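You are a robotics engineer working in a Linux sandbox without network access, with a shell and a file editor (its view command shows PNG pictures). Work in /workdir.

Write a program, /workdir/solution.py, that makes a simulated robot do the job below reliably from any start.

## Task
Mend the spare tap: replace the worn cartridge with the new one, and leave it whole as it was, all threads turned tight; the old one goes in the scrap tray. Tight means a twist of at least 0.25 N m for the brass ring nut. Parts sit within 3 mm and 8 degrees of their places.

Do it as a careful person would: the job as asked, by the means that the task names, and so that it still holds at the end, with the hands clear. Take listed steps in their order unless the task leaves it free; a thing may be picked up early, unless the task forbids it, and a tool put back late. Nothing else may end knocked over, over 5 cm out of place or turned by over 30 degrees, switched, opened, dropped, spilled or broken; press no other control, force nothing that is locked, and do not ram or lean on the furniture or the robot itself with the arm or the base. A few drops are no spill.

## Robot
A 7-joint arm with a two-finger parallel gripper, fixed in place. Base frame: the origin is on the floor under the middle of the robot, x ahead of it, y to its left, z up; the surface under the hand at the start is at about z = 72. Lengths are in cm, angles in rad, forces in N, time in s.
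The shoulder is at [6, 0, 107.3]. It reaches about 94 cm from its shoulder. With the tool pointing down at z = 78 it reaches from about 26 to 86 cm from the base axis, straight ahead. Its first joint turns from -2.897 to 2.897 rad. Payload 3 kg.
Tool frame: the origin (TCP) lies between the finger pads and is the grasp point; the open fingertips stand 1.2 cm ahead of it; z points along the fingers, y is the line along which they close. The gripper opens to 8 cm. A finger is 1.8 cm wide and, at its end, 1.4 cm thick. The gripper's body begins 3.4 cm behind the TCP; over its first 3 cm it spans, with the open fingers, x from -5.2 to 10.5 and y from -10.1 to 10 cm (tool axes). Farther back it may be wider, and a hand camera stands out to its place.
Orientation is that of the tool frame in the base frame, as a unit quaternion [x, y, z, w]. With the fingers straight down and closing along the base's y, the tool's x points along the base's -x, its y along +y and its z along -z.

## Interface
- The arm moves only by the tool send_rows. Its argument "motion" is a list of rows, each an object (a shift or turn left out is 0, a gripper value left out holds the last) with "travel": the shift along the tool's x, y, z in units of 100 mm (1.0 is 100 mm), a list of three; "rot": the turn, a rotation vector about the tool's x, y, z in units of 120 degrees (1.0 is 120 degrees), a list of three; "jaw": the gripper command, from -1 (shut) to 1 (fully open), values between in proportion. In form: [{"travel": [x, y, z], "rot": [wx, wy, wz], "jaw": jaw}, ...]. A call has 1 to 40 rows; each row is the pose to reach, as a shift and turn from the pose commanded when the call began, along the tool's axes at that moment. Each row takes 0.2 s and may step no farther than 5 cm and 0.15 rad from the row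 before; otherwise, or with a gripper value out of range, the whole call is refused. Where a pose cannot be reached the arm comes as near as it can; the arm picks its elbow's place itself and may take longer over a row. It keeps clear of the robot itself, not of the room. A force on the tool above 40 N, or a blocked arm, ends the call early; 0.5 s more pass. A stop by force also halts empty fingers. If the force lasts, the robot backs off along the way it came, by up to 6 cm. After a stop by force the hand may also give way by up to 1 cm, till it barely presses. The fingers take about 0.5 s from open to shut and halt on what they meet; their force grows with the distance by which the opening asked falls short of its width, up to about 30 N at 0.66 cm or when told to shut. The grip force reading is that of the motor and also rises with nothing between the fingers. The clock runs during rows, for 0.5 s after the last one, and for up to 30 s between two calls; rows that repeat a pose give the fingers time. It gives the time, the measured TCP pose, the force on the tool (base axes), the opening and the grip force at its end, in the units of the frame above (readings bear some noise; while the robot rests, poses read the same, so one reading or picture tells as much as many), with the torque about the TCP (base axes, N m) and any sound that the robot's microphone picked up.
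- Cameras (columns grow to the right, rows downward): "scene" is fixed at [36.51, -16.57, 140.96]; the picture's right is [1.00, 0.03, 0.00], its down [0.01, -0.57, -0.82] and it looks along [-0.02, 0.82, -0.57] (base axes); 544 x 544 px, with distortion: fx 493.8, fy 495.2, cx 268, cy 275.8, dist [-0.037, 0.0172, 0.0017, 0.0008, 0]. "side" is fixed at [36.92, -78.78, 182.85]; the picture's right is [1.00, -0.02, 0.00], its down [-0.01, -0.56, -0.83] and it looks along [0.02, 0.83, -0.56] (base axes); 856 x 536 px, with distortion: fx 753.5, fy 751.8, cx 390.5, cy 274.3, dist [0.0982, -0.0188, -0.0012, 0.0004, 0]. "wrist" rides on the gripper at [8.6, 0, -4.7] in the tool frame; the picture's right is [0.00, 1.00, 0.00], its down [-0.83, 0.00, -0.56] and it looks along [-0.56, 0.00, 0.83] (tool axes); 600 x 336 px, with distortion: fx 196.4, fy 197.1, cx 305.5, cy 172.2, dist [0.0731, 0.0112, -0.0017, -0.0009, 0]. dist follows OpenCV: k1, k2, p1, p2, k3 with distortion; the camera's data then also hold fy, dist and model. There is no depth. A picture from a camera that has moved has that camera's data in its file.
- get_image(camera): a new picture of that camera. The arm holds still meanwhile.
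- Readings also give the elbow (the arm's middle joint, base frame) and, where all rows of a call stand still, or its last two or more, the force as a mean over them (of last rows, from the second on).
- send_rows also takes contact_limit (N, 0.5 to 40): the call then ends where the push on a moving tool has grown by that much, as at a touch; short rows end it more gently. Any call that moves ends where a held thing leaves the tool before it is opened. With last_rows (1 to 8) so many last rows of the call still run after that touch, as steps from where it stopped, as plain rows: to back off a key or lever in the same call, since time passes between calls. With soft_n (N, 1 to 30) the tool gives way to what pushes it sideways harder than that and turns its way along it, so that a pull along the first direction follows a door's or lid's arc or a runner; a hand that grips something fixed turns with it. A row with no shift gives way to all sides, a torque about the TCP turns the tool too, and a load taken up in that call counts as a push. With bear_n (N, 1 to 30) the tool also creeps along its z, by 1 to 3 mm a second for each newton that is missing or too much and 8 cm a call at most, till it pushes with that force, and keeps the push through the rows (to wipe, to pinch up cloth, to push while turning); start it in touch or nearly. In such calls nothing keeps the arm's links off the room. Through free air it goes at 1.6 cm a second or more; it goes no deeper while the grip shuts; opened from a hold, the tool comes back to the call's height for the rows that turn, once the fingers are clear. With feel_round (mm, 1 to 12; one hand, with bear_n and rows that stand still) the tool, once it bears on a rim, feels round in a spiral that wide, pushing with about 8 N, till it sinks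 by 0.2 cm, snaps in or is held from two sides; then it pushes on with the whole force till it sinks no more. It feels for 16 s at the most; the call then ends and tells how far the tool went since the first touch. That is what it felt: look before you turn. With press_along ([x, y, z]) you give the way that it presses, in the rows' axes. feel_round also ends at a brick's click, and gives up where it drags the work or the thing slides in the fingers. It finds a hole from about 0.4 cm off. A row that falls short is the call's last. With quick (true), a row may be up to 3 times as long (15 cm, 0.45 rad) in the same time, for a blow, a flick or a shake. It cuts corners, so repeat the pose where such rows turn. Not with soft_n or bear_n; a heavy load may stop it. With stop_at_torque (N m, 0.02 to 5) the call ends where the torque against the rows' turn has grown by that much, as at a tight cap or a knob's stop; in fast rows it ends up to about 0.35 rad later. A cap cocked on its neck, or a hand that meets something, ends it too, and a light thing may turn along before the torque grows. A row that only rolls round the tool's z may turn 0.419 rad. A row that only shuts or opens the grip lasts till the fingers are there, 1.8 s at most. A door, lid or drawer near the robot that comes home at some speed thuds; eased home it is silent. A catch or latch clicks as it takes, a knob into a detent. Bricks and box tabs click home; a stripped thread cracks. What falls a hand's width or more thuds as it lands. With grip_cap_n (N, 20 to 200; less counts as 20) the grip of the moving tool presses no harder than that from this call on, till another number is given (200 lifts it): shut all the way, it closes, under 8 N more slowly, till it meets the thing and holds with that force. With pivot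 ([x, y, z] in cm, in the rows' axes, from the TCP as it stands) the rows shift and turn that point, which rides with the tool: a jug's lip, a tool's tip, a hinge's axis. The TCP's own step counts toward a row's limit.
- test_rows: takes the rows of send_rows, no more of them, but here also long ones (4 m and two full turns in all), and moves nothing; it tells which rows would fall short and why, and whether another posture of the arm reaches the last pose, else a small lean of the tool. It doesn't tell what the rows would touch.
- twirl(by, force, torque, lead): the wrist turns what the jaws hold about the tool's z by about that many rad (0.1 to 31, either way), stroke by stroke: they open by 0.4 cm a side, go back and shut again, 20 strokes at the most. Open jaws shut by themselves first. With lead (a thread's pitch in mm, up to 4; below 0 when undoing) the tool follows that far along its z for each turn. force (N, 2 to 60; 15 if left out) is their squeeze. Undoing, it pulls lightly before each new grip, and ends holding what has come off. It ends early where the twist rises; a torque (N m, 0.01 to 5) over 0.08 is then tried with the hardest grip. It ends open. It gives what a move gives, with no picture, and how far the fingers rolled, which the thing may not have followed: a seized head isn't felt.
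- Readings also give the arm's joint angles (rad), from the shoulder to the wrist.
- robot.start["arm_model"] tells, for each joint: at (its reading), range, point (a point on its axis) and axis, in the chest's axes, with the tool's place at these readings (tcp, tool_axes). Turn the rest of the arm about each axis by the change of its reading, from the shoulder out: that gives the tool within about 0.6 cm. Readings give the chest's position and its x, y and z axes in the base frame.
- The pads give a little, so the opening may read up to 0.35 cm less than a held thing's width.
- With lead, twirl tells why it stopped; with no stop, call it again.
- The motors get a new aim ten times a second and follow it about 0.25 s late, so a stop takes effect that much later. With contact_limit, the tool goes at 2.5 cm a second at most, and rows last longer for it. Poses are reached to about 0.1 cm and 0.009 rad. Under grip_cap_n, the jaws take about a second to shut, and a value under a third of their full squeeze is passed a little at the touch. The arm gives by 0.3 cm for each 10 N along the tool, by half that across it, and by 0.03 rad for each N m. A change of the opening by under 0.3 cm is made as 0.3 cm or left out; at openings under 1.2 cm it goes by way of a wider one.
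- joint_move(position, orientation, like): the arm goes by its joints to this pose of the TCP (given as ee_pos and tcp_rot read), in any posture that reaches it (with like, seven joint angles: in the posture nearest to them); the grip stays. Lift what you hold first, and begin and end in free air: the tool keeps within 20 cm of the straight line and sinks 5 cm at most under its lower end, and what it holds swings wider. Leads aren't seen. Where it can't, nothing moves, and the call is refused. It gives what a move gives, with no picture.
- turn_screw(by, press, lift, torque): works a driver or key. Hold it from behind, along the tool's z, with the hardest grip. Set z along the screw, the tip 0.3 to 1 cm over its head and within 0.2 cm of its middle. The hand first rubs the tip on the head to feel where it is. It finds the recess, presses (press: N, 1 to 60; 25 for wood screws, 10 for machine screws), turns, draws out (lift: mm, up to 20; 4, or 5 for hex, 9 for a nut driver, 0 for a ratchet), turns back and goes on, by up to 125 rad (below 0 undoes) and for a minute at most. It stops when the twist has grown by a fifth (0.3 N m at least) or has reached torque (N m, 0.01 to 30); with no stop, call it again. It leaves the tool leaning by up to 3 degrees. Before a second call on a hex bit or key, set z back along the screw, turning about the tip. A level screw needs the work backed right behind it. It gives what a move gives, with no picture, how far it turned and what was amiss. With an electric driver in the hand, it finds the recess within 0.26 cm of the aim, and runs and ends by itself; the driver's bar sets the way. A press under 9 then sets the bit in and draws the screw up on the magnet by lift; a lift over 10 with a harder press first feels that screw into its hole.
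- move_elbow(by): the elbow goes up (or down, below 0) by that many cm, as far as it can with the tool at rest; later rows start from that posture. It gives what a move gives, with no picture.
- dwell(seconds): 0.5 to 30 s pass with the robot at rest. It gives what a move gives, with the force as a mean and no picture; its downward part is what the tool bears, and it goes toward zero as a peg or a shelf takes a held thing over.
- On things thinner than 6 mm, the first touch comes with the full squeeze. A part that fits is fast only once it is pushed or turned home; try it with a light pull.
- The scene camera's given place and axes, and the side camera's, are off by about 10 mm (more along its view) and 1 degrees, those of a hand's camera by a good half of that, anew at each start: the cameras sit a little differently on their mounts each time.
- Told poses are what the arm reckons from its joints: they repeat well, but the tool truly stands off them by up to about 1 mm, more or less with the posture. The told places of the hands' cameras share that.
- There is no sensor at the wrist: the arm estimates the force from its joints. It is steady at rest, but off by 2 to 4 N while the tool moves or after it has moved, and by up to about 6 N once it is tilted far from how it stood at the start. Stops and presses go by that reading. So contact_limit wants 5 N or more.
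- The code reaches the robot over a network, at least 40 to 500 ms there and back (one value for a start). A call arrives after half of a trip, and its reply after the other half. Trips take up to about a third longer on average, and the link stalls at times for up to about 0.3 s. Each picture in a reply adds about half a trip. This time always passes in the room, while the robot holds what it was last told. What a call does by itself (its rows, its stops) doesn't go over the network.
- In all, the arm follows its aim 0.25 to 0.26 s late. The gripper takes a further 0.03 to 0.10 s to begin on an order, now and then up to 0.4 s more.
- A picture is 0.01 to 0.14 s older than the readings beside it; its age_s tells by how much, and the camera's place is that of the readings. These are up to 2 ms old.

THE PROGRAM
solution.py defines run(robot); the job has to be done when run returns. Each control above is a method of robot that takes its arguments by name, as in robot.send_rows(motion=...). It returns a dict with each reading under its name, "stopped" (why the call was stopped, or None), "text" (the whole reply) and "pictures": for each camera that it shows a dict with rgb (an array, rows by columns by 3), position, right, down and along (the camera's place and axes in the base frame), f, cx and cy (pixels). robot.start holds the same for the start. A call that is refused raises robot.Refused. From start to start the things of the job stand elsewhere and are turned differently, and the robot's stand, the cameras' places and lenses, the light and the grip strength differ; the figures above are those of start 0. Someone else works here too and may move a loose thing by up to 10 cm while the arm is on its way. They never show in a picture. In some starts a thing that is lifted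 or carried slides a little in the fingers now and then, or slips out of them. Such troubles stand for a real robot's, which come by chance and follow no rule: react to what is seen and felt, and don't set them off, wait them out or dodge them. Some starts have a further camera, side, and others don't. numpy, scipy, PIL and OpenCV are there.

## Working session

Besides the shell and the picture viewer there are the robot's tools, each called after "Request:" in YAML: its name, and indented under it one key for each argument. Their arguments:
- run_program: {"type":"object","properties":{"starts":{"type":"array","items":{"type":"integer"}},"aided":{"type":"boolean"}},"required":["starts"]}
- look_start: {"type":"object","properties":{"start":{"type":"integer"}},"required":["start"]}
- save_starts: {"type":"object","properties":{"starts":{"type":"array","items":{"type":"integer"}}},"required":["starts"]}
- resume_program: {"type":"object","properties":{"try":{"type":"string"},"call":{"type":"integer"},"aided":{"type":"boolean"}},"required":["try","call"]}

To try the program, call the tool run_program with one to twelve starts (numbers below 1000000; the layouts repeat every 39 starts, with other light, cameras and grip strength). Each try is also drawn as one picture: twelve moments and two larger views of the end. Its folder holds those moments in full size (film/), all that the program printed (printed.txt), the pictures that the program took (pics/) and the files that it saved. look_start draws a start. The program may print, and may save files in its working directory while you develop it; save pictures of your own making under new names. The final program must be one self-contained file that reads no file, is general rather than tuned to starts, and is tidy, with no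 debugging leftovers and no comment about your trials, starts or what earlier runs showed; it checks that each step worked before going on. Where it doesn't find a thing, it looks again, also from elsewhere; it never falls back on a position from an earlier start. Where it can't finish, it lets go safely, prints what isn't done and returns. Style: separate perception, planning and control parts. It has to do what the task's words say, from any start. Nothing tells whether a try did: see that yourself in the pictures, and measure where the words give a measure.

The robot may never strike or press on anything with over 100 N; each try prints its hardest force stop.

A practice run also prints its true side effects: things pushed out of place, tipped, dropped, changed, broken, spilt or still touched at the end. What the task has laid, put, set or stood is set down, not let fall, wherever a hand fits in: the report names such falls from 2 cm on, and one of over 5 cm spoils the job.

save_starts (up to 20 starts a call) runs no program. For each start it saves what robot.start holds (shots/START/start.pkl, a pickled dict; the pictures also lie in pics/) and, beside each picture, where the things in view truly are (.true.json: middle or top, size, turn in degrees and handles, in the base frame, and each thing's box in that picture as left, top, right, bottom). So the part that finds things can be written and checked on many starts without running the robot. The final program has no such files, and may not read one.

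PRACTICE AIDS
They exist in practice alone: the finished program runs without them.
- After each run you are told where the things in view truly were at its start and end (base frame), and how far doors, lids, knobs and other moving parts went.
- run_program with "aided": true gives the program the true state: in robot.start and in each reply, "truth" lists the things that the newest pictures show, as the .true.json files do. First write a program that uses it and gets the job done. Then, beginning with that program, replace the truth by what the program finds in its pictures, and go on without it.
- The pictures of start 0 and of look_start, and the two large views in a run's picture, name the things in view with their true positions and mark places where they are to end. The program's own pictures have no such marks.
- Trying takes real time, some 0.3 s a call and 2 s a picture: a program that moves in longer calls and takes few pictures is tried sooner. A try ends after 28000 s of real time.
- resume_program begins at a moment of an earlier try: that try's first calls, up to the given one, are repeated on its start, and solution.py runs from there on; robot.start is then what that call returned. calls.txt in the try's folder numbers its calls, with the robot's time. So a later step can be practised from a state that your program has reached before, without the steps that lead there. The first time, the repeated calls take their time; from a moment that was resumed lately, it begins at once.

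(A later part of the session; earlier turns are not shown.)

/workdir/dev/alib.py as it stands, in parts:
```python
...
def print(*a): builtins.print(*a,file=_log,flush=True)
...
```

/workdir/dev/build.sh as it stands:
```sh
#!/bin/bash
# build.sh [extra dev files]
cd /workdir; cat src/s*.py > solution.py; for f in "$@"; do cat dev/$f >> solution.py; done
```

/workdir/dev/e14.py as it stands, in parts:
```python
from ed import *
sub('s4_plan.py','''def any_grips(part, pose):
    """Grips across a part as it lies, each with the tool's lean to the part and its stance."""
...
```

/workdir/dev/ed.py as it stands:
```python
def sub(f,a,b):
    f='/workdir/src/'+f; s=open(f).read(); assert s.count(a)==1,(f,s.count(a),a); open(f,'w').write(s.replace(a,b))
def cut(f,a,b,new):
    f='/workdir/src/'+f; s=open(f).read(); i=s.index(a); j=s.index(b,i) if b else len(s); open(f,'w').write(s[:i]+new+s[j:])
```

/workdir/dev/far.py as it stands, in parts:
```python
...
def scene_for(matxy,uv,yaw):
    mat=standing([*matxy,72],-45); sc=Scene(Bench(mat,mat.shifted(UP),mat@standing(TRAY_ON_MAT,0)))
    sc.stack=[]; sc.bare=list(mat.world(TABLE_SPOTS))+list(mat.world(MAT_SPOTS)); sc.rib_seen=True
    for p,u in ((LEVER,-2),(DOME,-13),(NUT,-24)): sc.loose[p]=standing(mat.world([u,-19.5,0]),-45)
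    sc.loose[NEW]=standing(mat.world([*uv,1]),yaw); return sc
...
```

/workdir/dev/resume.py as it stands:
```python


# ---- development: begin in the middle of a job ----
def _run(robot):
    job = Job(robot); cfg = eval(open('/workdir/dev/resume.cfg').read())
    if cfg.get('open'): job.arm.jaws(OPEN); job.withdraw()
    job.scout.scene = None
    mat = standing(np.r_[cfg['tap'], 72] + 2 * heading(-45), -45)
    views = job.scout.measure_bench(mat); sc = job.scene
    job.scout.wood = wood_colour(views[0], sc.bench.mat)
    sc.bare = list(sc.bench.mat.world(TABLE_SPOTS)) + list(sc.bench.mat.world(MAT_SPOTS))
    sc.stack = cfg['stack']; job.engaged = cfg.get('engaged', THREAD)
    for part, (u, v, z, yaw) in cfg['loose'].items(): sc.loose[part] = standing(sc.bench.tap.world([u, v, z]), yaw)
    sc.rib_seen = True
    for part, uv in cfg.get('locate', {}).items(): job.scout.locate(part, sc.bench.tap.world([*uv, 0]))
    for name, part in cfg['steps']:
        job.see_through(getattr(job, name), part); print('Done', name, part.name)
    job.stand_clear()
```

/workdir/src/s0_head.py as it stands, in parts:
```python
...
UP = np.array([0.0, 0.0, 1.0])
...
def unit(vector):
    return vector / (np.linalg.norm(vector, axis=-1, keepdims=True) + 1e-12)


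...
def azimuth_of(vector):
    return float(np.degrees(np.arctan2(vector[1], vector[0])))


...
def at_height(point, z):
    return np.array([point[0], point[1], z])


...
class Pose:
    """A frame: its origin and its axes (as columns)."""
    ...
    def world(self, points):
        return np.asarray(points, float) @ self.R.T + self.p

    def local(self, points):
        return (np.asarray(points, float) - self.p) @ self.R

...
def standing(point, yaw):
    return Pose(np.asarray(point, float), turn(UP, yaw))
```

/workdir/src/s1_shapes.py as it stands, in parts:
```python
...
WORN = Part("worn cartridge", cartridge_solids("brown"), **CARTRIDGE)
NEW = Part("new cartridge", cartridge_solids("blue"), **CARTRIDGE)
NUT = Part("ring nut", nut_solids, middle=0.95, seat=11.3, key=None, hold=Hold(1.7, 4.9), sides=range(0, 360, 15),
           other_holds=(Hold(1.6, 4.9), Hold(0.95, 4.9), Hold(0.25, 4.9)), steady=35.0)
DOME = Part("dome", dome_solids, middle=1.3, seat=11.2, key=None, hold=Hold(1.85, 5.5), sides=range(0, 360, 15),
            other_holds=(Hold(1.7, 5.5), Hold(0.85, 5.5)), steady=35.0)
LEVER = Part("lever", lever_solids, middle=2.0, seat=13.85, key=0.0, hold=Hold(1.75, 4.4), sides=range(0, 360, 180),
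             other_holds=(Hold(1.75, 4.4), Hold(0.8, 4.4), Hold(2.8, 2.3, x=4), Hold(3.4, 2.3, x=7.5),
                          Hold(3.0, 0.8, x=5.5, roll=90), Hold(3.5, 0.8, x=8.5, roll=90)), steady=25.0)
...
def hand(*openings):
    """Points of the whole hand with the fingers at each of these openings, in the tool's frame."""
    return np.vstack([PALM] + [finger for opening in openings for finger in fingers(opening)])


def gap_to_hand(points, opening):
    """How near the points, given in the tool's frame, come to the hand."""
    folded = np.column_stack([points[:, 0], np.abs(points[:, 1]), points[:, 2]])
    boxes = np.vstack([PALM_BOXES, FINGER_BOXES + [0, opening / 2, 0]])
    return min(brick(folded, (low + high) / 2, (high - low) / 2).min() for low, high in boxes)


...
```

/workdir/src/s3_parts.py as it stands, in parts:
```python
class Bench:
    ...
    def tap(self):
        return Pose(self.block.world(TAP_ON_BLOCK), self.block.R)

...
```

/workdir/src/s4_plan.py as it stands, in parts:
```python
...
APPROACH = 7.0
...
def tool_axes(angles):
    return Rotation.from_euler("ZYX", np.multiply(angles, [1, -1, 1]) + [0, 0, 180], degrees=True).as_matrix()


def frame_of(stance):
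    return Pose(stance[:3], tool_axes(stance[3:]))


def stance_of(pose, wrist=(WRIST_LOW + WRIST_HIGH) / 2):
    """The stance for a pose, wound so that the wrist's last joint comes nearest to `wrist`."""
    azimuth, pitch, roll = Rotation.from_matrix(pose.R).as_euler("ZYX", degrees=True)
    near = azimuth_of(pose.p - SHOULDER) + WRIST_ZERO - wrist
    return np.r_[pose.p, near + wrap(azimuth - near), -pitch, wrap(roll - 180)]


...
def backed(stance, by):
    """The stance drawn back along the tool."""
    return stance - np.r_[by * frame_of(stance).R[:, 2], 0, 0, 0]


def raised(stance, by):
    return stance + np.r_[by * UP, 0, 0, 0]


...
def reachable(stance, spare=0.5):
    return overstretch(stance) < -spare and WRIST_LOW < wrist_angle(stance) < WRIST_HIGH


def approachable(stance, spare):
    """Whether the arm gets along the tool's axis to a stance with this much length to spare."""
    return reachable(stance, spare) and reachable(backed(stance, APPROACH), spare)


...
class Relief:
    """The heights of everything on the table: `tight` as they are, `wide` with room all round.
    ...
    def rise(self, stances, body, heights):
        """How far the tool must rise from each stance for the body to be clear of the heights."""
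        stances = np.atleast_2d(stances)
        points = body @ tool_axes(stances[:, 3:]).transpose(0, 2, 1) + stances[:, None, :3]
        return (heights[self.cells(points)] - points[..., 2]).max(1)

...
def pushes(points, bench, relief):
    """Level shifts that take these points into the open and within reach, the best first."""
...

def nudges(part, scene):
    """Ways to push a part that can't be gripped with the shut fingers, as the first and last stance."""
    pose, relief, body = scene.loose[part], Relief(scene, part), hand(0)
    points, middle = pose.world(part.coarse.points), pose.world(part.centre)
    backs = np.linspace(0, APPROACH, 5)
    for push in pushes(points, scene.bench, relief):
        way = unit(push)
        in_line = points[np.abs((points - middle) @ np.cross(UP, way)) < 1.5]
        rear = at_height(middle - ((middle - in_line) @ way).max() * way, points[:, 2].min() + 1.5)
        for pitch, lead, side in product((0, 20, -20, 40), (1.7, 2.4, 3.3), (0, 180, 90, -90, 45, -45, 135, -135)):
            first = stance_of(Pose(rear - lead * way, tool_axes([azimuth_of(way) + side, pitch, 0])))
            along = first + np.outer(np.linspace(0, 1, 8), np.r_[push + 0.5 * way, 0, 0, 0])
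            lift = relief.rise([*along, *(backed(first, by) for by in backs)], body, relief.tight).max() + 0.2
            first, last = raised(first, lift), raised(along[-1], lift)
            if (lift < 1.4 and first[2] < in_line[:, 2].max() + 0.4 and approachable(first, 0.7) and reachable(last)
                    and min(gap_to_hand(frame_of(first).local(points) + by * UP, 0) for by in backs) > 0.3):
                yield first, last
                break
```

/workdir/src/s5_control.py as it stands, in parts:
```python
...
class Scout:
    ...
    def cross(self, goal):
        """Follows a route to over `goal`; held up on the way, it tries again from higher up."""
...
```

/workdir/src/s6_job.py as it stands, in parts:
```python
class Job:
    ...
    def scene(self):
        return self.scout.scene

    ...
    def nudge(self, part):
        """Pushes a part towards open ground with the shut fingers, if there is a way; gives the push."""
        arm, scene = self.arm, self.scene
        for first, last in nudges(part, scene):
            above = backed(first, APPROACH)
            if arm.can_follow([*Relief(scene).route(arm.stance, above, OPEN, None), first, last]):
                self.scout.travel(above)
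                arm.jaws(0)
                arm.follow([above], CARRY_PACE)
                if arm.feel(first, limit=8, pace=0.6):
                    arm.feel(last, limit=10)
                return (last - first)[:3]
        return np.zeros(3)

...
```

```bash
cd /workdir && r=runs/084_start1030; grep -v " pic \|test \|look_round\|find_again\|withdraw" $r/log.txt | cut -c1-175 | sed -n 6,75p
```

```text
 11 t503 travel<measure_bench<_run    n14 [-0.01  0.04 99.92] [135   0   0] q3 0 q7 105 F[0 1 1] w 8.00    
      ## locate lever at [  0.41 -10.02   0.01] yaw -46 tilt 0 | err [ 0.02 -0.08 -0.04] yaw -0 tilt 0 rib True 5.8s
 21 t544 travel<pick<carry            n25 [  6.76 -14.01  82.23] [299   0  34] q3 4 q7 28 F[ 1 -1  1] w 8.00    
 22 t545 jaws<pick<carry              n3 [  6.78 -14.01  82.23] [299   0  34] q3 4 q7 28 F[ 1 -1  1] w 3.70    
 23 t546 pick<carry<stand_up          n2 [  6.85 -13.87  82.26] [299   0  34] q3 4 q7 28 F[ 0 -1  1] w 3.70    
      ## confirm lever at [  0.41 -10.02   0.01] yaw -46 tilt 0 | err [ 0.02 -0.08 -0.04] yaw -0 tilt 0 0.3s
 25 t548 pick<carry<stand_up          n3 [  7.27 -12.19  79.54] [299   0  34] q3 4 q7 30 F[ 1 -1  2] w 3.70    
      ## confirm LOST [37.23 56.65 75.01]
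      ## set_aside LOST [37.23 56.65 75.01]
      ## install LOST [37.23 56.65 75.01]
      ## locate lever at [  0.41 -10.04   0.01] yaw -46 tilt 0 | err [ 0.02 -0.09 -0.04] yaw -0 tilt 0 rib True 6.6s
 37 t599 travel<pick<carry            n25 [  6.76 -13.95  82.18] [299   0  34] q3 5 q7 28 F[1 0 1] w 7.97    
 38 t600 jaws<pick<carry              n3 [  6.78 -13.95  82.2 ] [299   0  34] q3 5 q7 28 F[1 0 1] w 3.67    
 39 t601 pick<carry<stand_up          n2 [  6.85 -13.87  82.2 ] [299   0  34] q3 5 q7 28 F[0 0 1] w 3.67    
      ## confirm lever at [  0.41 -10.04   0.01] yaw -46 tilt 0 | err [ 0.02 -0.09 -0.04] yaw -0 tilt 0 0.0s
 40 t603 pick<carry<stand_up          n3 [  7.28 -12.25  79.61] [299   0  34] q3 5 q7 31 F[0 1 0] w 3.67    
      ## confirm lever at [  0.41 -10.04   0.01] yaw -46 tilt 0 | err [ 0.02 -0.09 -0.04] yaw -0 tilt 0 0.0s
 41 t605 feel<pick<carry              n8 [  7.99 -10.16  76.39] [299   0  34] q3 3 q7 31 F[ 1 -1  2] w 3.67    
 42 t606 jaws<close_on<pick           n3 [  7.99 -10.16  76.36] [299   0  34] q3 3 q7 31 F[ 2 -1  2] w 0.78    
 43 t608 jaws<close_on<pick           n3 [  7.99 -10.16  76.37] [299   0  34] q3 3 q7 31 F[ 2 -1  2] w 3.67    
      ## set_aside LOST [42.46 51.17 76.37]
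      ## install LOST [42.46 51.17 76.37]
      ## locate lever at [ 0.4  -9.71  2.17] yaw -70 tilt 82 | err [ 0.01 -0.22  0.  ] yaw 2 tilt 78 rib True 13.8s
      ## clear_away [] False LOST? 0.0s
      ## clear_away [] False LOST? 0.0s
      ## set_aside LOST [39.32 57.5  75.45]
      ## install LOST [39.32 57.5  75.45]
      ## locate lever at [ 0.29 -9.97  2.23] yaw -70 tilt 91 | err [-0.24 -0.3  -0.02] yaw 2 tilt 78 rib True 5.9s
      ## clear_away [] False LOST? 0.0s
      ## clear_away [] False LOST? 0.0s
      ## set_aside LOST [39.06 57.44 75.19]
      ## install LOST [39.06 57.44 75.19]
      ## locate lever at [ 0.34 -9.77  2.19] yaw -71 tilt 85 | err [-0.09 -0.22 -0.02] yaw 1 tilt 78 rib True 6.0s
      ## clear_away [] False LOST? 0.0s
      ## clear_away [] False LOST? 0.0s
      ## set_aside LOST [39.25 57.51 75.37]
      ## install LOST [39.25 57.51 75.37]
      ## locate lever at [ 0.46 -9.66  2.15] yaw -70 tilt 79 | err [ 0.07 -0.23  0.01] yaw 2 tilt 78 rib True 4.3s
      ## clear_away [] False LOST? 0.0s
      ## clear_away [] False LOST? 0.0s
      ## set_aside LOST [39.39 57.47 75.52]
      ## install LOST [39.39 57.47 75.52]
      ## locate lever at [ 0.35 -9.84  2.18] yaw -70 tilt 86 | err [-0.1  -0.24 -0.03] yaw 2 tilt 78 rib True 4.6s
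      ## clear_away [] False LOST? 0.0s
      ## clear_away [] False LOST? 0.0s
      ## set_aside LOST [39.19 57.48 75.31]
      ## install LOST [39.19 57.48 75.31]
      ## locate lever at [ 0.27 -9.94  2.23] yaw -70 tilt 91 | err [-0.25 -0.26 -0.04] yaw 2 tilt 78 rib True 3.8s
      ## clear_away [] False LOST? 0.0s
      ## clear_away [] False LOST? 0.0s
      ## set_aside LOST [39.07 57.48 75.2 ]
      ## install LOST [39.07 57.48 75.2 ]
      ## locate lever at [  0.3  -10.     2.42] yaw -71 tilt 95 | err [-0.29 -0.33  0.02] yaw 1 tilt 78 rib True 3.9s
      ## clear_away [] False LOST? 0.0s
      ## clear_away [] False LOST? 0.0s
      ## set_aside LOST [39.03 57.42 75.25]
      ## install LOST [39.03 57.42 75.25]
      ## locate lever at [ 0.36 -9.95  2.22] yaw -70 tilt 90 | err [-0.16 -0.31 -0.05] yaw 2 tilt 78 rib True 3.9s
109 t911 travel<pick<carry            n36 [  1.54 -10.47  82.68] [203  -7 -10] q3 11 q7 36 F[2 1 1] w 7.97    
110 t912 jaws<pick<carry              n3 [  1.56 -10.48  82.68] [203  -7 -10] q3 11 q7 36 F[2 1 1] w 5.78    
111 t914 pick<carry<stand_up          n2 [  1.6  -10.43  82.05] [203  -7 -11] q3 10 q7 36 F[1 1 2] w 5.78    
      ## confirm lever at [ 0.36 -9.95  2.22] yaw -70 tilt 90 | err [-0.16 -0.31 -0.05] yaw 2 tilt 78 0.4s
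113 t916 pick<carry<stand_up          n3 [ 1.21 -9.96 79.41] [203  -7 -10] q3 10 q7 37 F[0 1 1] w 5.78    
      ## confirm lever at [ 0.36 -9.95  2.22] yaw -70 tilt 90 | err [-0.16 -0.31 -0.05] yaw 2 tilt 78 0.4s
115 t919 feel<pick<carry              n9 [ 0.76 -9.21 75.16] [203  -7 -10] q3 8 q7 37 F[-1  0  2] w 5.78    
116 t921 jaws<close_on<pick           n3 [ 0.76 -9.26 75.19] [203  -7 -10] q3 8 q7 37 F[0 1 1] w 4.35    
117 t924 travel<land<carry            n15 [ -0.6  -20.33  80.22] [180  -7 -34] q3 31 q7 44 F[0 3 0] w 4.35 off[-0.76  0.08  0.03] tilt 81   
118 t927 feel<land<carry              n11 [ -0.66 -20.31  76.52] [180  -7 -34] q3 28 q7 42 F[0 1 2] w 4.35 off[-0.86  0.06 -0.56] tilt 70   
119 t929 jaws<let_go<land             n3 [ -0.62 -20.32  76.45] [180  -7 -34] q3 28 q7 42 F[1 1 1] w 7.55    
      ## set_aside LOST [30.37 50.13 77.7 ]
```

```bash
cd /workdir && rm -rf src && cp -r src_bak_082 src && sed -i 's/arm.feel(last, limit=10)/arm.feel(last, limit=18)/' src/s6_job.py && dev/build.sh proxy.py resume.py && diff -r src src_bak_082
```

```text
diff -r src/s6_job.py src_bak_082/s6_job.py
221c221
<                     arm.feel(last, limit=18)
---
>                     arm.feel(last, limit=10)
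```

Request:
resume_program:
  try: "083_start1030"
  call: 229
  aided: true

```text
start 1030: the program crashed; ended at 1303 s after 186 calls; force stops 0; side effects: none; picture: runs/085_start1030/film.png
truly, at the start (base frame, cm): new cartridge middle [30.8, 71.7, 76.5], turned -5.0 degrees; chrome dome middle [44.2, 64.0, 85.5], turned -45.0 degrees; chrome lever middle [47.1, 61.1, 89.0], turned -45.0 degrees; scrap tray top [55.2, 44.5, 73.4], turned -45.0 degrees
truly, at the end (base frame, cm): new cartridge middle [44.1, 64.0, 85.7], turned -45.0 degrees; brass ring nut middle [44.1, 64.0, 85.2], turned 164.0 degrees; chrome dome middle [44.1, 64.0, 85.5], turned -166.0 degrees; chrome lever middle [41.7, 50.9, 75.2], turned -46.0 degrees; worn cartridge middle [55.3, 44.6, 76.9], turned 1.0 degrees; scrap tray top [55.2, 44.6, 73.4], turned -45.0 degrees; spare tap middle [47.8, 60.3, 79.3], turned -45.0 degrees; green work board middle [45.6, 62.6, 72.5], turned -45.0 degrees; scrap tray middle [55.2, 44.6, 74.1], turned -45.0 degrees; tap leaflet middle [58.5, 87.5, 85.3], turned -42.0 degrees
Traceback (most recent call last):
  File "solution.py", line 1797, in run
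    try: _run(PX)
         ~~~~^^^^
  File "solution.py", line 1824, in _run
    job.see_through(getattr(job, name), part); print('Done', name, part.name)
    ~~~~~~~~~~~~~~~^^^^^^^^^^^^^^^^^^^^^^^^^^
  File "solution.py", line 1803, in _see_through
    try: return _st(self, *a)
                ~~~^^^^^^^^^^
  File "solution.py", line 1409, in see_through
    raise Trouble(f"the {part.name} would not go where it should")
<run_path>.Trouble: the lever would not go where it should
```

```bash
cd /workdir && r=runs/085_start1030; grep "feel<nudge\|## locate" $r/log.txt | cut -c1-175 | head -12; grep -n "feel<nudge" $r/log.txt | head -2; ls $r/pics 2>/dev/null | head -3; sed -n 1,3p $r/calls.txt; ls $r/film | head -14
```

```text
      ## locate lever at [  0.38 -10.08   0.01] yaw -46 tilt 0 | err [ 0.   -0.08 -0.04] yaw 0 tilt 0 rib True 5.6s
 23 t550 feel<nudge<stand_up          n13 [-4.93 -8.64 74.41] [210   0   0] q3 7 q7 41 F[0 1 3] w 0.00    
 24 t553 feel<nudge<stand_up          n10 [-1.74 -9.47 74.76] [210   0   0] q3 7 q7 39 F[-3  6  7] w 0.00    
      ## locate lever at [  1.97 -10.43   0.  ] yaw -45 tilt 0 | err [ 0.03 -0.11 -0.05] yaw -0 tilt 0 rib True 4.6s
 37 t604 feel<nudge<stand_up          n13 [-3.28 -9.   74.39] [210   0   0] q3 6 q7 39 F[1 1 4] w 0.00    
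 38 t607 feel<nudge<stand_up          n10 [-0.17 -9.88 74.63] [210   0   0] q3 6 q7 37 F[-4  5  7] w 0.00    
      ## locate lever at [  3.64 -10.94   0.  ] yaw -45 tilt 0 | err [ 0.01 -0.08 -0.05] yaw 1 tilt 0 rib True 4.1s
      ## locate lever at [  3.63 -10.96   0.  ] yaw -45 tilt 0 | err [-0.   -0.09 -0.05] yaw 1 tilt 0 rib True 4.1s
      ## locate lever at [  3.65 -10.92   0.  ] yaw -46 tilt 0 | err [ 0.03 -0.08 -0.05] yaw 0 tilt 0 rib True 4.1s
      ## locate lever at [  3.63 -10.93   0.  ] yaw -45 tilt 0 | err [ 0.01 -0.07 -0.05] yaw 1 tilt 0 rib True 4.2s
      ## locate lever at [  3.63 -10.95   0.  ] yaw -46 tilt 0 | err [ 0.   -0.08 -0.05] yaw 0 tilt 0 rib True 4.4s
      ## locate lever at [  3.6  -10.95   0.  ] yaw -45 tilt 0 | err [-0.01 -0.05 -0.05] yaw 1 tilt 0 rib True 4.0s
26: 23 t550 feel<nudge<stand_up          n13 [-4.93 -8.64 74.41] [210   0   0] q3 7 q7 41 F[0 1 3] w 0.00    
27: 24 t553 feel<nudge<stand_up          n10 [-1.74 -9.47 74.76] [210   0   0] q3 7 q7 39 F[-3  6  7] w 0.00    
270_wrist.json
270_wrist.png
272_wrist.json
1 0.1 s get_image
2 0.4 s get_image
3 4.4 s send_rows
00_479s.png
01_536s.png
02_565s.png
03_645s.png
04_681s.png
05_767s.png
06_808s.png
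07_915s.png
08_992s.png
09_1109s.png
10_1190s.png
11_1303s.png
```

```bash
cd /workdir/dev && python - <<'E'
from ed import *
f='s4_plan.py'
cut(f,"def nudges(part, scene):",None,'''def nudges(part, scene):
    """Ways to push a part that can't be gripped with the shut fingers, as the first and last stance.

    Where they can't get behind its middle, a push at its far end swings it round.
    """
    pose, relief, body = scene.loose[part], Relief(scene, part), hand(0)
    points, backs = pose.world(part.coarse.points), np.linspace(0, APPROACH, 5)
    aims = pose.world([part.centre + [x, 0, 0] for x in sorted({hold.x for hold in part.other_holds})])
    for push, aim in product(pushes(points, scene.bench, relief), aims):
        way = unit(push)
        in_line = points[np.abs((points - aim) @ np.cross(UP, way)) < 1.5]
        rear = at_height(aim - ((aim - in_line) @ way).max() * way, points[:, 2].min() + 1.5)
        for pitch, lead, side in product((0, 20, -20, 40), (1.3, 1.7, 2.4, 3.3), (0, 180, 90, -90, 45, -45, 135, -135)):
            first = stance_of(Pose(rear - lead * way, tool_axes([azimuth_of(way) + side, pitch, 0])))
            along = first + np.outer(np.linspace(0, 1, 8), np.r_[push + (lead - 1.2) * way, 0, 0, 0])
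            lift = relief.rise([*along, *(backed(first, by) for by in backs)], body, relief.tight).max() + 0.2
            first, last = raised(first, lift), raised(along[-1], lift)
            if (lift < 1.4 and first[2] < in_line[:, 2].max() + 0.4 and approachable(first, 0.7) and reachable(last)
                    and min(gap_to_hand(frame_of(first).local(points) + by * UP, 0) for by in backs) > 0.3):
                yield first, last
                break
''')
E
./build.sh; cat > near3.py <<'E'
from far import *
from multiprocessing import Pool
def case(a):
    u,v,yaw=a; part=LEVER
    sc=scene_for((45.6,62.6),(0,0),0); sc.loose={}; sc.stack=[NEW,NUT,DOME]
    sc.loose[WORN]=standing(sc.bench.tray.world([0,0,.4]),0)
    sc.loose[part]=pose=standing(sc.bench.tap.world([u,v,0]),-45+yaw); t=time.time()
    g=next(nudges(part,sc),None); T=sc.bench.tap
    return a,(T.local(g[0][:3]),T.local(g[1][:3]),g[0][3:]) if g else None,'%.0fs'%(time.time()-t)
if __name__=='__main__':
    cs=[(u,v,0) for u in (-2,0.4,3.25) for v in (-8.5,-9.2,-10,-10.8)]+[(0.4,-10,8),(0.4,-10.8,12),(3.6,-10.95,0)]
    for r in Pool(4).imap(case,cs): print(*r)
E
OMP_NUM_THREADS=1 python near3.py
```

```text
(-2, -8.5, 0) (array([-7.5, -8.5,  1.6]), array([ 0.6, -8.5,  1.6]), array([225., -20.,   0.])) 68s
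(-2, -9.2, 0) (array([11.6, -9.2,  1.6]), array([ 0.5, -9.2,  1.6]), array([225., -20.,   0.])) 55s
(-2, -10, 0) (array([ 11.6, -10. ,   1.6]), array([  0.5, -10. ,   1.6]), array([225., -20.,   0.])) 49s
(-2, -10.8, 0) (array([ 8.3, -8. ,  1.4]), array([  3.7, -12.6,   1.4]), array([225.,   0.,   0.])) 11s
(0.4, -8.5, 0) (array([-5.1, -8.5,  1.6]), array([ 0. , -8.5,  1.6]), array([225., -20.,   0.])) 66s
(0.4, -9.2, 0) (array([14. , -9.2,  1.6]), array([ 2.9, -9.2,  1.6]), array([225., -20.,   0.])) 57s
(0.4, -10, 0) (array([-4.9, -8.6,  1.4]), array([ 0. , -9.9,  1.4]), array([210.,   0.,  -0.])) 58s
(0.4, -10.8, 0) (array([ 8.9, -7.9,  1.4]), array([  8.9, -11.4,   1.4]), array([225.,   0.,   0.])) 6s
(3.25, -8.5, 0) None 61s
(3.25, -9.2, 0) None 46s
(3.25, -10, 0) (array([ 15.7, -13.3,   1.4]), array([ 10.7, -12. ,   1.4]), array([210.,  -0.,   0.])) 51s
(3.25, -10.8, 0) (array([10.1, -7.9,  2.2]), array([  5.8, -12.2,   2.2]), array([225.,   0.,   0.])) 2s
(0.4, -10, 8) (array([-4.9, -8.6,  1.4]), array([ 0. , -9.9,  1.4]), array([210.,   0.,  -0.])) 46s
(0.4, -10.8, 12) (array([-4.9, -9.4,  1.4]), array([  0. , -10.7,   1.4]), array([210.,   0.,  -0.])) 39s
(3.6, -10.95, 0) (array([ 9.1, -8.1,  1.4]), array([  9.1, -14.6,   1.4]), array([225.,   0.,   0.])) 9s
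```

```bash
cd /workdir && awk 'length>120' solution.py; dev/build.sh proxy.py resume.py
```

```text
(no output)
```

Request:
resume_program:
  try: "083_start1030"
  call: 229
  aided: true

```text
start 1030: the program ran to its end; ended at 804 s after 110 calls; force stops 0; side effects: none; picture: runs/086_start1030/film.png
truly, at the start (base frame, cm): new cartridge middle [30.8, 71.7, 76.5], turned -5.0 degrees; chrome dome middle [44.2, 64.0, 85.5], turned -45.0 degrees; chrome lever middle [47.1, 61.1, 89.0], turned -45.0 degrees; scrap tray top [55.2, 44.5, 73.4], turned -45.0 degrees
truly, at the end (base frame, cm): new cartridge middle [44.0, 64.0, 85.7], turned -44.0 degrees; chrome dome middle [44.1, 64.0, 85.5], turned -166.0 degrees; chrome lever middle [47.0, 61.2, 89.0], turned -44.0 degrees; worn cartridge middle [55.3, 44.6, 76.9], turned 1.0 degrees; scrap tray top [55.2, 44.5, 73.4], turned -45.0 degrees; spare tap middle [47.8, 60.3, 79.3], turned -45.0 degrees; green work board middle [45.6, 62.6, 72.5], turned -45.0 degrees; scrap tray middle [55.2, 44.5, 74.1], turned -45.0 degrees
Done install lever
```

```bash
cd /workdir && r=runs/086_start1030; grep "feel<\|## locate\|close_on" $r/log.txt | cut -c1-185 | head -30
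```

```text
      ## locate lever at [  0.37 -10.05   0.01] yaw -46 tilt 0 | err [ 0.   -0.07 -0.04] yaw -0 tilt 0 rib True 4.4s
 23 t560 feel<nudge<stand_up          n13 [-4.9  -8.59 74.43] [210   0   0] q3 7 q7 40 F[1 0 3] w 0.00    
 24 t564 feel<nudge<stand_up          n14 [-0.2  -9.84 74.83] [210   0   0] q3 7 q7 38 F[-2  5  8] w 0.00    
      ## locate lever at [  3.48 -10.86   0.  ] yaw -45 tilt 0 | err [-0.04 -0.1  -0.05] yaw -0 tilt 0 rib True 4.6s
 37 t611 feel<nudge<stand_up          n13 [10.39 -7.96 75.18] [225   0   0] q3 5 q7 12 F[1 1 2] w 0.00    
 38 t615 feel<nudge<stand_up          n17 [  6.07 -12.34  75.15] [225   0   0] q3 5 q7 16 F[2 0 1] w 0.00    
      ## locate lever at [  3.19 -17.71   2.5 ] yaw -48 tilt 177 | err [-0.05  0.08 -0.  ] yaw 0 tilt 175 rib True 5.2s
 55 t653 feel<pick<carry              n8 [  3.21 -17.72  74.66] [269 -28   3] q3 48 q7 -104 F[0 0 2] w 7.45    
 56 t655 jaws<close_on<pick           n3 [  3.24 -17.73  74.63] [268 -28   3] q3 48 q7 -104 F[0 0 2] w 4.35    
 58 t666 feel<land<carry              n11 [-19.72  -7.96  75.19] [360  60   0] q3 -44 q7 -66 F[2 0 2] w 4.35 off[ 0.   -0.05 -0.08] tilt 88  stopped in row 9: the force on the tool chan
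      ## locate lever at [-21.14  -7.62   2.33] yaw 93 tilt 94 | err [-0.04 -0.26  0.06] yaw -1 tilt 90 rib True 4.6s
 76 t707 feel<pick<carry              n9 [-20.55  -7.02  75.29] [366 -26   7] q3 -5 q7 -131 F[0 1 2] w 7.50    
 77 t708 jaws<close_on<pick           n3 [-20.56  -7.02  75.31] [365 -26   7] q3 -5 q7 -131 F[0 1 1] w 4.25    
 79 t715 feel<land<carry              n7 [-21.85 -19.67  74.41] [361  60  -1] q3 -56 q7 -71 F[ 2 -2  0] w 4.25 off[ 0.   -0.03 -0.01] tilt 4   
      ## locate lever at [-25.05 -20.18  -0.99] yaw 101 tilt 0 | err [-0.07  0.04 -0.04] yaw -0 tilt 0 rib True 6.3s
 97 t755 feel<pick<install            n9 [-24.98 -20.17  73.79] [281   0   0] q3 -29 q7 -37 F[1 0 3] w 7.45    
 98 t757 jaws<close_on<pick           n3 [-24.98 -20.18  73.77] [281   0   0] q3 -29 q7 -37 F[2 0 2] w 4.38    
100 t766 feel<insert<install          n15 [-0.01  0.07 90.03] [135   0   0] q3 -56 q7 83 F[1 1 0] w 4.38 off[ 0.05 -0.03  0.04] tilt 0  stopped in row 11: the force on the tool changed 
```

```bash
cd /workdir && sed -i 's/arm.feel(last, limit=18)/arm.feel(last, limit=14)/' src/s6_job.py; cat dev/drop2.py; grep -c "feel<nudge" runs/*/log.txt | grep -v ":0" | tail -20
```

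```text
# ---- development: deliberate drops near the tap ----
DROP_RATE, DROP_MAX = 0.45, 3
_ga = Proxy.__getattr__
def _getattr(s, name):
    call = _ga(s, name)
    if name != 'send_rows': return call
    if 'dice' not in s.__dict__: s.dice = np.random.default_rng(int(abs(s.start['ee_pos'][0] * 1e4) + np.sum(s.start['pictures']['wrist']['rgb'][::50, ::50], dtype=int))); s.drops = 0
    def wrapped(**kw):
        rows = kw['motion']; arm = s.job.arm
        if arm.load and len(rows) > 10 and len(kw) == 1 and 'travel' in rows[-1] and abs(rows[-1]['travel'][0]) + abs(rows[-1]['travel'][1]) > 0.3 and s.drops < DROP_MAX:
            at = s.job.scene.bench.tap.local(arm.pose.world([np.array(r['travel']) * 10 for r in rows])); d = np.linalg.norm(at[:, :2], axis=1)
            ks = np.flatnonzero((d > 0.8) & (d < 7))
            if len(ks) and s.dice.random() < DROP_RATE:
                k = int(s.dice.choice(ks)); s.drops += 1
                log('      !!!! DROP', arm.load.part.name, 'at', at[k])
                call(motion=rows[:k] + [dict(rows[k], jaw=min(arm.opening + 1.0, 8) / 4 - 1)] + [rows[min(k + 1, len(rows) - 1)]] * 4)
                return call(motion=[{'jaw': -1}] * 3)
        return call(**kw)
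    return wrapped
Proxy.__getattr__ = _getattr
runs/039_start88/log.txt:4
runs/039_start89/log.txt:2
runs/040_start60/log.txt:6
runs/040_start88/log.txt:2
runs/040_start89/log.txt:4
runs/053_start140/log.txt:2
runs/060_start1000/log.txt:6
runs/060_start1001/log.txt:2
runs/060_start1010/log.txt:2
runs/064_start1010/log.txt:2
runs/065_start1012/log.txt:8
runs/065_start1013/log.txt:4
runs/065_start1014/log.txt:4
runs/065_start1020/log.txt:2
runs/066_start1028/log.txt:2
runs/083_start1029/log.txt:2
runs/083_start1030/log.txt:6
runs/083_start1032/log.txt:8
runs/085_start1030/log.txt:4
runs/086_start1030/log.txt:4
```

```bash
cd /workdir/dev && sed -e 's/DROP_RATE, DROP_MAX = 0.45, 3/DROP_RATE, DROP_MAX = 1.0, 1/' -e 's/if arm.load and len(rows) > 10/if arm.load and arm.load.part is LEVER and len(s.job.scene.stack) == 3 and NEW in s.job.scene.stack and len(rows) > 10/' -e 's/(d > 0.8) & (d < 7)/(d > 5) \& (d < 11.5)/' drop2.py > drop3.py && ./build.sh proxy.py drop3.py && diff drop2.py drop3.py | grep '^>' | cut -c1-160
```

```text
> DROP_RATE, DROP_MAX = 1.0, 1
>         if arm.load and arm.load.part is LEVER and len(s.job.scene.stack) == 3 and NEW in s.job.scene.stack and len(rows) > 10 and len(kw) == 1 and 'travel' i
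>             ks = np.flatnonzero((d > 5) & (d < 11.5))
```

Request:
run_program:
  starts: [1037,1038,1039,1040,1041,1042,1043,1044]
  aided: true

```text
start 1037: the program ran to its end; ended at 1388 s after 405 calls; force stops 0; side effects: none; picture: runs/087_start1037/film.png
truly, at the start (base frame, cm): new cartridge middle [33.0, 76.2, 76.5], turned -20.0 degrees; chrome dome middle [47.7, 67.5, 85.5], turned -45.0 degrees; chrome lever middle [50.6, 64.7, 89.0], turned -45.0 degrees; scrap tray top [58.7, 48.1, 73.4], turned -45.0 degrees
truly, at the end (base frame, cm): new cartridge middle [47.8, 67.5, 85.7], turned -45.0 degrees; chrome dome middle [47.8, 67.6, 85.5], turned -46.0 degrees; chrome lever middle [47.6, 56.0, 75.2], turned -47.0 degrees; worn cartridge middle [58.9, 48.1, 76.9], turned 0.0 degrees; scrap tray top [58.7, 48.1, 73.4], turned -45.0 degrees; spare tap middle [51.5, 63.8, 79.3], turned -46.0 degrees; green work board middle [49.2, 66.1, 72.5], turned -45.0 degrees; scrap tray middle [58.7, 48.1, 74.1], turned -45.0 degrees
Done: take off the lever
Done: take off the dome
Done: take off the ring nut
Done: put the worn cartridge in the scrap tray
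Done: fit the new cartridge
The ring nut took a twist of about 0.62 N m.
Done: fit the ring nut
Done: fit the dome
The lever slipped out of the fingers.
Stopped: the lever would not go where it should. Not done: fit the lever

start 1038: the program ran to its end; ended at 559 s after 269 calls; force stops 0; side effects: none; picture: runs/087_start1038/film.png
truly, at the start (base frame, cm): new cartridge middle [45.2, 60.1, 76.5], turned -9.0 degrees; chrome dome middle [54.8, 53.4, 85.5], turned -45.0 degrees; chrome lever middle [57.7, 50.5, 89.0], turned -45.0 degrees; scrap tray top [65.8, 33.9, 73.4], turned -45.0 degrees; scrap tray middle [65.8, 33.9, 74.1], turned -45.0 degrees; spare tap middle [58.5, 49.7, 79.3], turned -45.0 degrees
truly, at the end (base frame, cm): new cartridge middle [54.7, 53.4, 85.7], turned -46.0 degrees; chrome dome middle [54.7, 53.4, 85.5], turned -45.0 degrees; chrome lever middle [57.6, 50.5, 89.0], turned -45.0 degrees; worn cartridge middle [65.8, 33.8, 76.9], turned 0.0 degrees; scrap tray top [65.8, 33.9, 73.4], turned -45.0 degrees; spare tap middle [58.4, 49.7, 79.3], turned -45.0 degrees; green work board middle [56.2, 52.0, 72.5], turned -45.0 degrees; scrap tray middle [65.8, 33.9, 74.1], turned -45.0 degrees
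Done: take off the lever
Done: take off the dome
Done: take off the ring nut
Done: put the worn cartridge in the scrap tray
Done: fit the new cartridge
The ring nut took a twist of about 0.57 N m.
Done: fit the ring nut
Done: fit the dome
The lever slipped out of the fingers.
The lever is not seen where it was.
Done: fit the lever

start 1039: the program ran to its end; ended at 623 s after 283 calls; force stops 0; side effects: none; picture: runs/087_start1039/film.png
truly, at the start (base frame, cm): new cartridge middle [33.6, 77.7, 76.5], turned -101.0 degrees; chrome dome middle [47.7, 67.5, 85.5], turned -45.0 degrees; chrome lever middle [50.6, 64.7, 89.0], turned -45.0 degrees; scrap tray top [58.7, 48.1, 73.4], turned -45.0 degrees
truly, at the end (base frame, cm): new cartridge middle [47.6, 67.4, 85.7], turned -45.0 degrees; chrome dome middle [47.6, 67.5, 85.5], turned -45.0 degrees; chrome lever middle [50.6, 64.7, 89.0], turned -43.0 degrees; worn cartridge middle [58.6, 48.0, 76.9], turned 0.0 degrees; scrap tray top [58.7, 48.0, 73.4], turned -45.0 degrees; spare tap middle [51.3, 63.7, 79.3], turned -45.0 degrees; green work board middle [49.1, 66.1, 72.5], turned -45.0 degrees; scrap tray middle [58.7, 48.0, 74.1], turned -45.0 degrees
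Done: take off the lever
Done: take off the dome
Done: take off the ring nut
Done: put the worn cartridge in the scrap tray
Done: fit the new cartridge
The ring nut took a twist of about 0.56 N m.
Done: fit the ring nut
Done: fit the dome
The lever slipped out of the fingers.
Done: fit the lever

start 1040: the program ran to its end; ended at 1444 s after 417 calls; force stops 0; side effects: none; picture: runs/087_start1040/film.png
truly, at the start (base frame, cm): new cartridge middle [35.4, 78.5, 76.5], turned -152.0 degrees; chrome dome middle [47.7, 67.5, 85.5], turned -45.0 degrees; chrome lever middle [50.6, 64.7, 89.0], turned -45.0 degrees; scrap tray top [58.7, 48.1, 73.4], turned -45.0 degrees
truly, at the end (base frame, cm): new cartridge middle [47.6, 67.5, 85.7], turned -44.0 degrees; chrome dome middle [47.7, 67.6, 85.5], turned 144.0 degrees; chrome lever middle [47.7, 56.7, 75.2], turned -34.0 degrees; worn cartridge middle [58.7, 48.1, 76.9], turned 0.0 degrees; scrap tray top [58.7, 48.1, 73.4], turned -45.0 degrees; spare tap middle [51.4, 63.8, 79.3], turned -45.0 degrees; green work board middle [49.2, 66.1, 72.5], turned -45.0 degrees; scrap tray middle [58.7, 48.1, 74.1], turned -45.0 degrees
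Done: take off the lever
The dome slipped out of the fingers.
Done: take off the dome
Done: take off the ring nut
Done: put the worn cartridge in the scrap tray
Done: fit the new cartridge
The ring nut took a twist of about 0.66 N m.
Done: fit the ring nut
Done: fit the dome
The lever slipped out of the fingers.
Stopped: the lever would not go where it should. Not done: fit the lever

start 1041: the program ran to its end; ended at 574 s after 274 calls; force stops 0; side effects: none; picture: runs/087_start1041/film.png
truly, at the start (base frame, cm): new cartridge middle [43.4, 66.8, 76.5], turned -49.0 degrees; chrome dome middle [54.8, 60.5, 85.5], turned -45.0 degrees; chrome lever middle [57.7, 57.6, 89.0], turned -45.0 degrees; scrap tray top [65.8, 41.0, 73.4], turned -45.0 degrees
truly, at the end (base frame, cm): new cartridge middle [54.5, 60.4, 85.7], turned -45.0 degrees; chrome dome middle [54.6, 60.5, 85.5], turned -45.0 degrees; chrome lever middle [57.5, 57.6, 89.0], turned -45.0 degrees; worn cartridge middle [65.9, 41.0, 76.9], turned 0.0 degrees; scrap tray top [65.7, 41.0, 73.4], turned -45.0 degrees; spare tap middle [58.3, 56.8, 79.3], turned -45.0 degrees; green work board middle [56.2, 59.0, 72.5], turned -45.0 degrees; scrap tray middle [65.7, 41.0, 74.1], turned -45.0 degrees
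Done: take off the lever
Done: take off the dome
Done: take off the ring nut
Done: put the worn cartridge in the scrap tray
Done: fit the new cartridge
The ring nut took a twist of about 0.69 N m.
Done: fit the ring nut
Done: fit the dome
The lever slipped out of the fingers.
Done: fit the lever

start 1042: the program ran to its end; ended at 787 s after 330 calls; force stops 0; side effects: none; picture: runs/087_start1042/film.png
truly, at the start (base frame, cm): new cartridge middle [41.5, 69.2, 76.5], turned -92.0 degrees; chrome dome middle [51.3, 64.0, 85.5], turned -45.0 degrees; chrome lever middle [54.1, 61.1, 89.0], turned -45.0 degrees; scrap tray top [62.2, 44.5, 73.4], turned -45.0 degrees
truly, at the end (base frame, cm): new cartridge middle [51.1, 64.0, 85.7], turned -45.0 degrees; chrome dome middle [51.2, 64.1, 85.5], turned -46.0 degrees; chrome lever middle [54.1, 61.2, 89.0], turned -45.0 degrees; worn cartridge middle [62.5, 44.6, 76.9], turned 1.0 degrees; scrap tray top [62.2, 44.6, 73.4], turned -45.0 degrees; spare tap middle [54.9, 60.4, 79.3], turned -45.0 degrees; green work board middle [52.7, 62.6, 72.5], turned -45.0 degrees; scrap tray middle [62.2, 44.6, 74.1], turned -45.0 degrees
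Done: take off the lever
Done: take off the dome
Done: take off the ring nut
Done: put the worn cartridge in the scrap tray
Done: fit the new cartridge
The ring nut took a twist of about 0.74 N m.
Done: fit the ring nut
Done: fit the dome
The lever slipped out of the fingers.
The lever is not seen where it was.
Done: fit the lever

start 1043: the program ran to its end; ended at 629 s after 262 calls; force stops 0; side effects: none; picture: runs/087_start1043/film.png
truly, at the start (base frame, cm): new cartridge middle [34.1, 63.0, 76.5], turned 29.0 degrees; chrome dome middle [47.7, 53.4, 85.5], turned -45.0 degrees; chrome lever middle [50.6, 50.5, 89.0], turned -45.0 degrees; scrap tray top [58.7, 33.9, 73.4], turned -45.0 degrees; scrap tray middle [58.7, 33.9, 74.1], turned -45.0 degrees; spare tap middle [51.4, 49.7, 79.3], turned -45.0 degrees
truly, at the end (base frame, cm): new cartridge middle [47.6, 53.4, 85.7], turned -45.0 degrees; chrome dome middle [47.7, 53.4, 85.5], turned -45.0 degrees; chrome lever middle [38.0, 40.3, 74.2], turned 7.0 degrees; worn cartridge middle [58.5, 33.7, 76.9], turned 0.0 degrees; scrap tray top [58.7, 33.9, 73.4], turned -45.0 degrees; spare tap middle [51.4, 49.7, 79.3], turned -45.0 degrees; green work board middle [49.1, 52.0, 72.5], turned -45.0 degrees; scrap tray middle [58.7, 33.9, 74.1], turned -45.0 degrees
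Done: take off the lever
Done: take off the dome
Done: take off the ring nut
Done: put the worn cartridge in the scrap tray
Done: fit the new cartridge
The ring nut took a twist of about 0.58 N m.
Done: fit the ring nut
Done: fit the dome
The lever slipped out of the fingers.
Stopped: the arm was held up on its way. Not done: fit the lever
The hand could not be taken clear: the arm was held up on its way

start 1044: the program ran to its end; ended at 768 s after 338 calls; force stops 0; side effects: none; picture: runs/087_start1044/film.png
truly, at the start (base frame, cm): new cartridge middle [44.2, 70.2, 76.5], turned -171.0 degrees; chrome dome middle [54.8, 60.5, 85.5], turned -45.0 degrees; chrome lever middle [57.7, 57.6, 89.0], turned -45.0 degrees; scrap tray top [65.8, 41.0, 73.4], turned -45.0 degrees
truly, at the end (base frame, cm): new cartridge middle [54.7, 60.5, 85.7], turned -45.0 degrees; chrome dome middle [54.8, 60.5, 85.5], turned 179.0 degrees; chrome lever middle [57.7, 57.6, 89.0], turned -45.0 degrees; worn cartridge middle [65.9, 41.0, 76.9], turned 0.0 degrees; scrap tray top [65.8, 41.0, 73.4], turned -45.0 degrees; spare tap middle [58.5, 56.8, 79.3], turned -45.0 degrees; green work board middle [56.2, 59.1, 72.5], turned -45.0 degrees; scrap tray middle [65.8, 41.0, 74.1], turned -45.0 degrees
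Done: take off the lever
Done: take off the dome
Done: take off the ring nut
Done: put the worn cartridge in the scrap tray
Done: fit the new cartridge
The ring nut took a twist of about 0.55 N m.
Done: fit the ring nut
The dome is not seen where it was.
Done: fit the dome
The lever slipped out of the fingers.
The lever is not seen where it was.
Done: fit the lever
```

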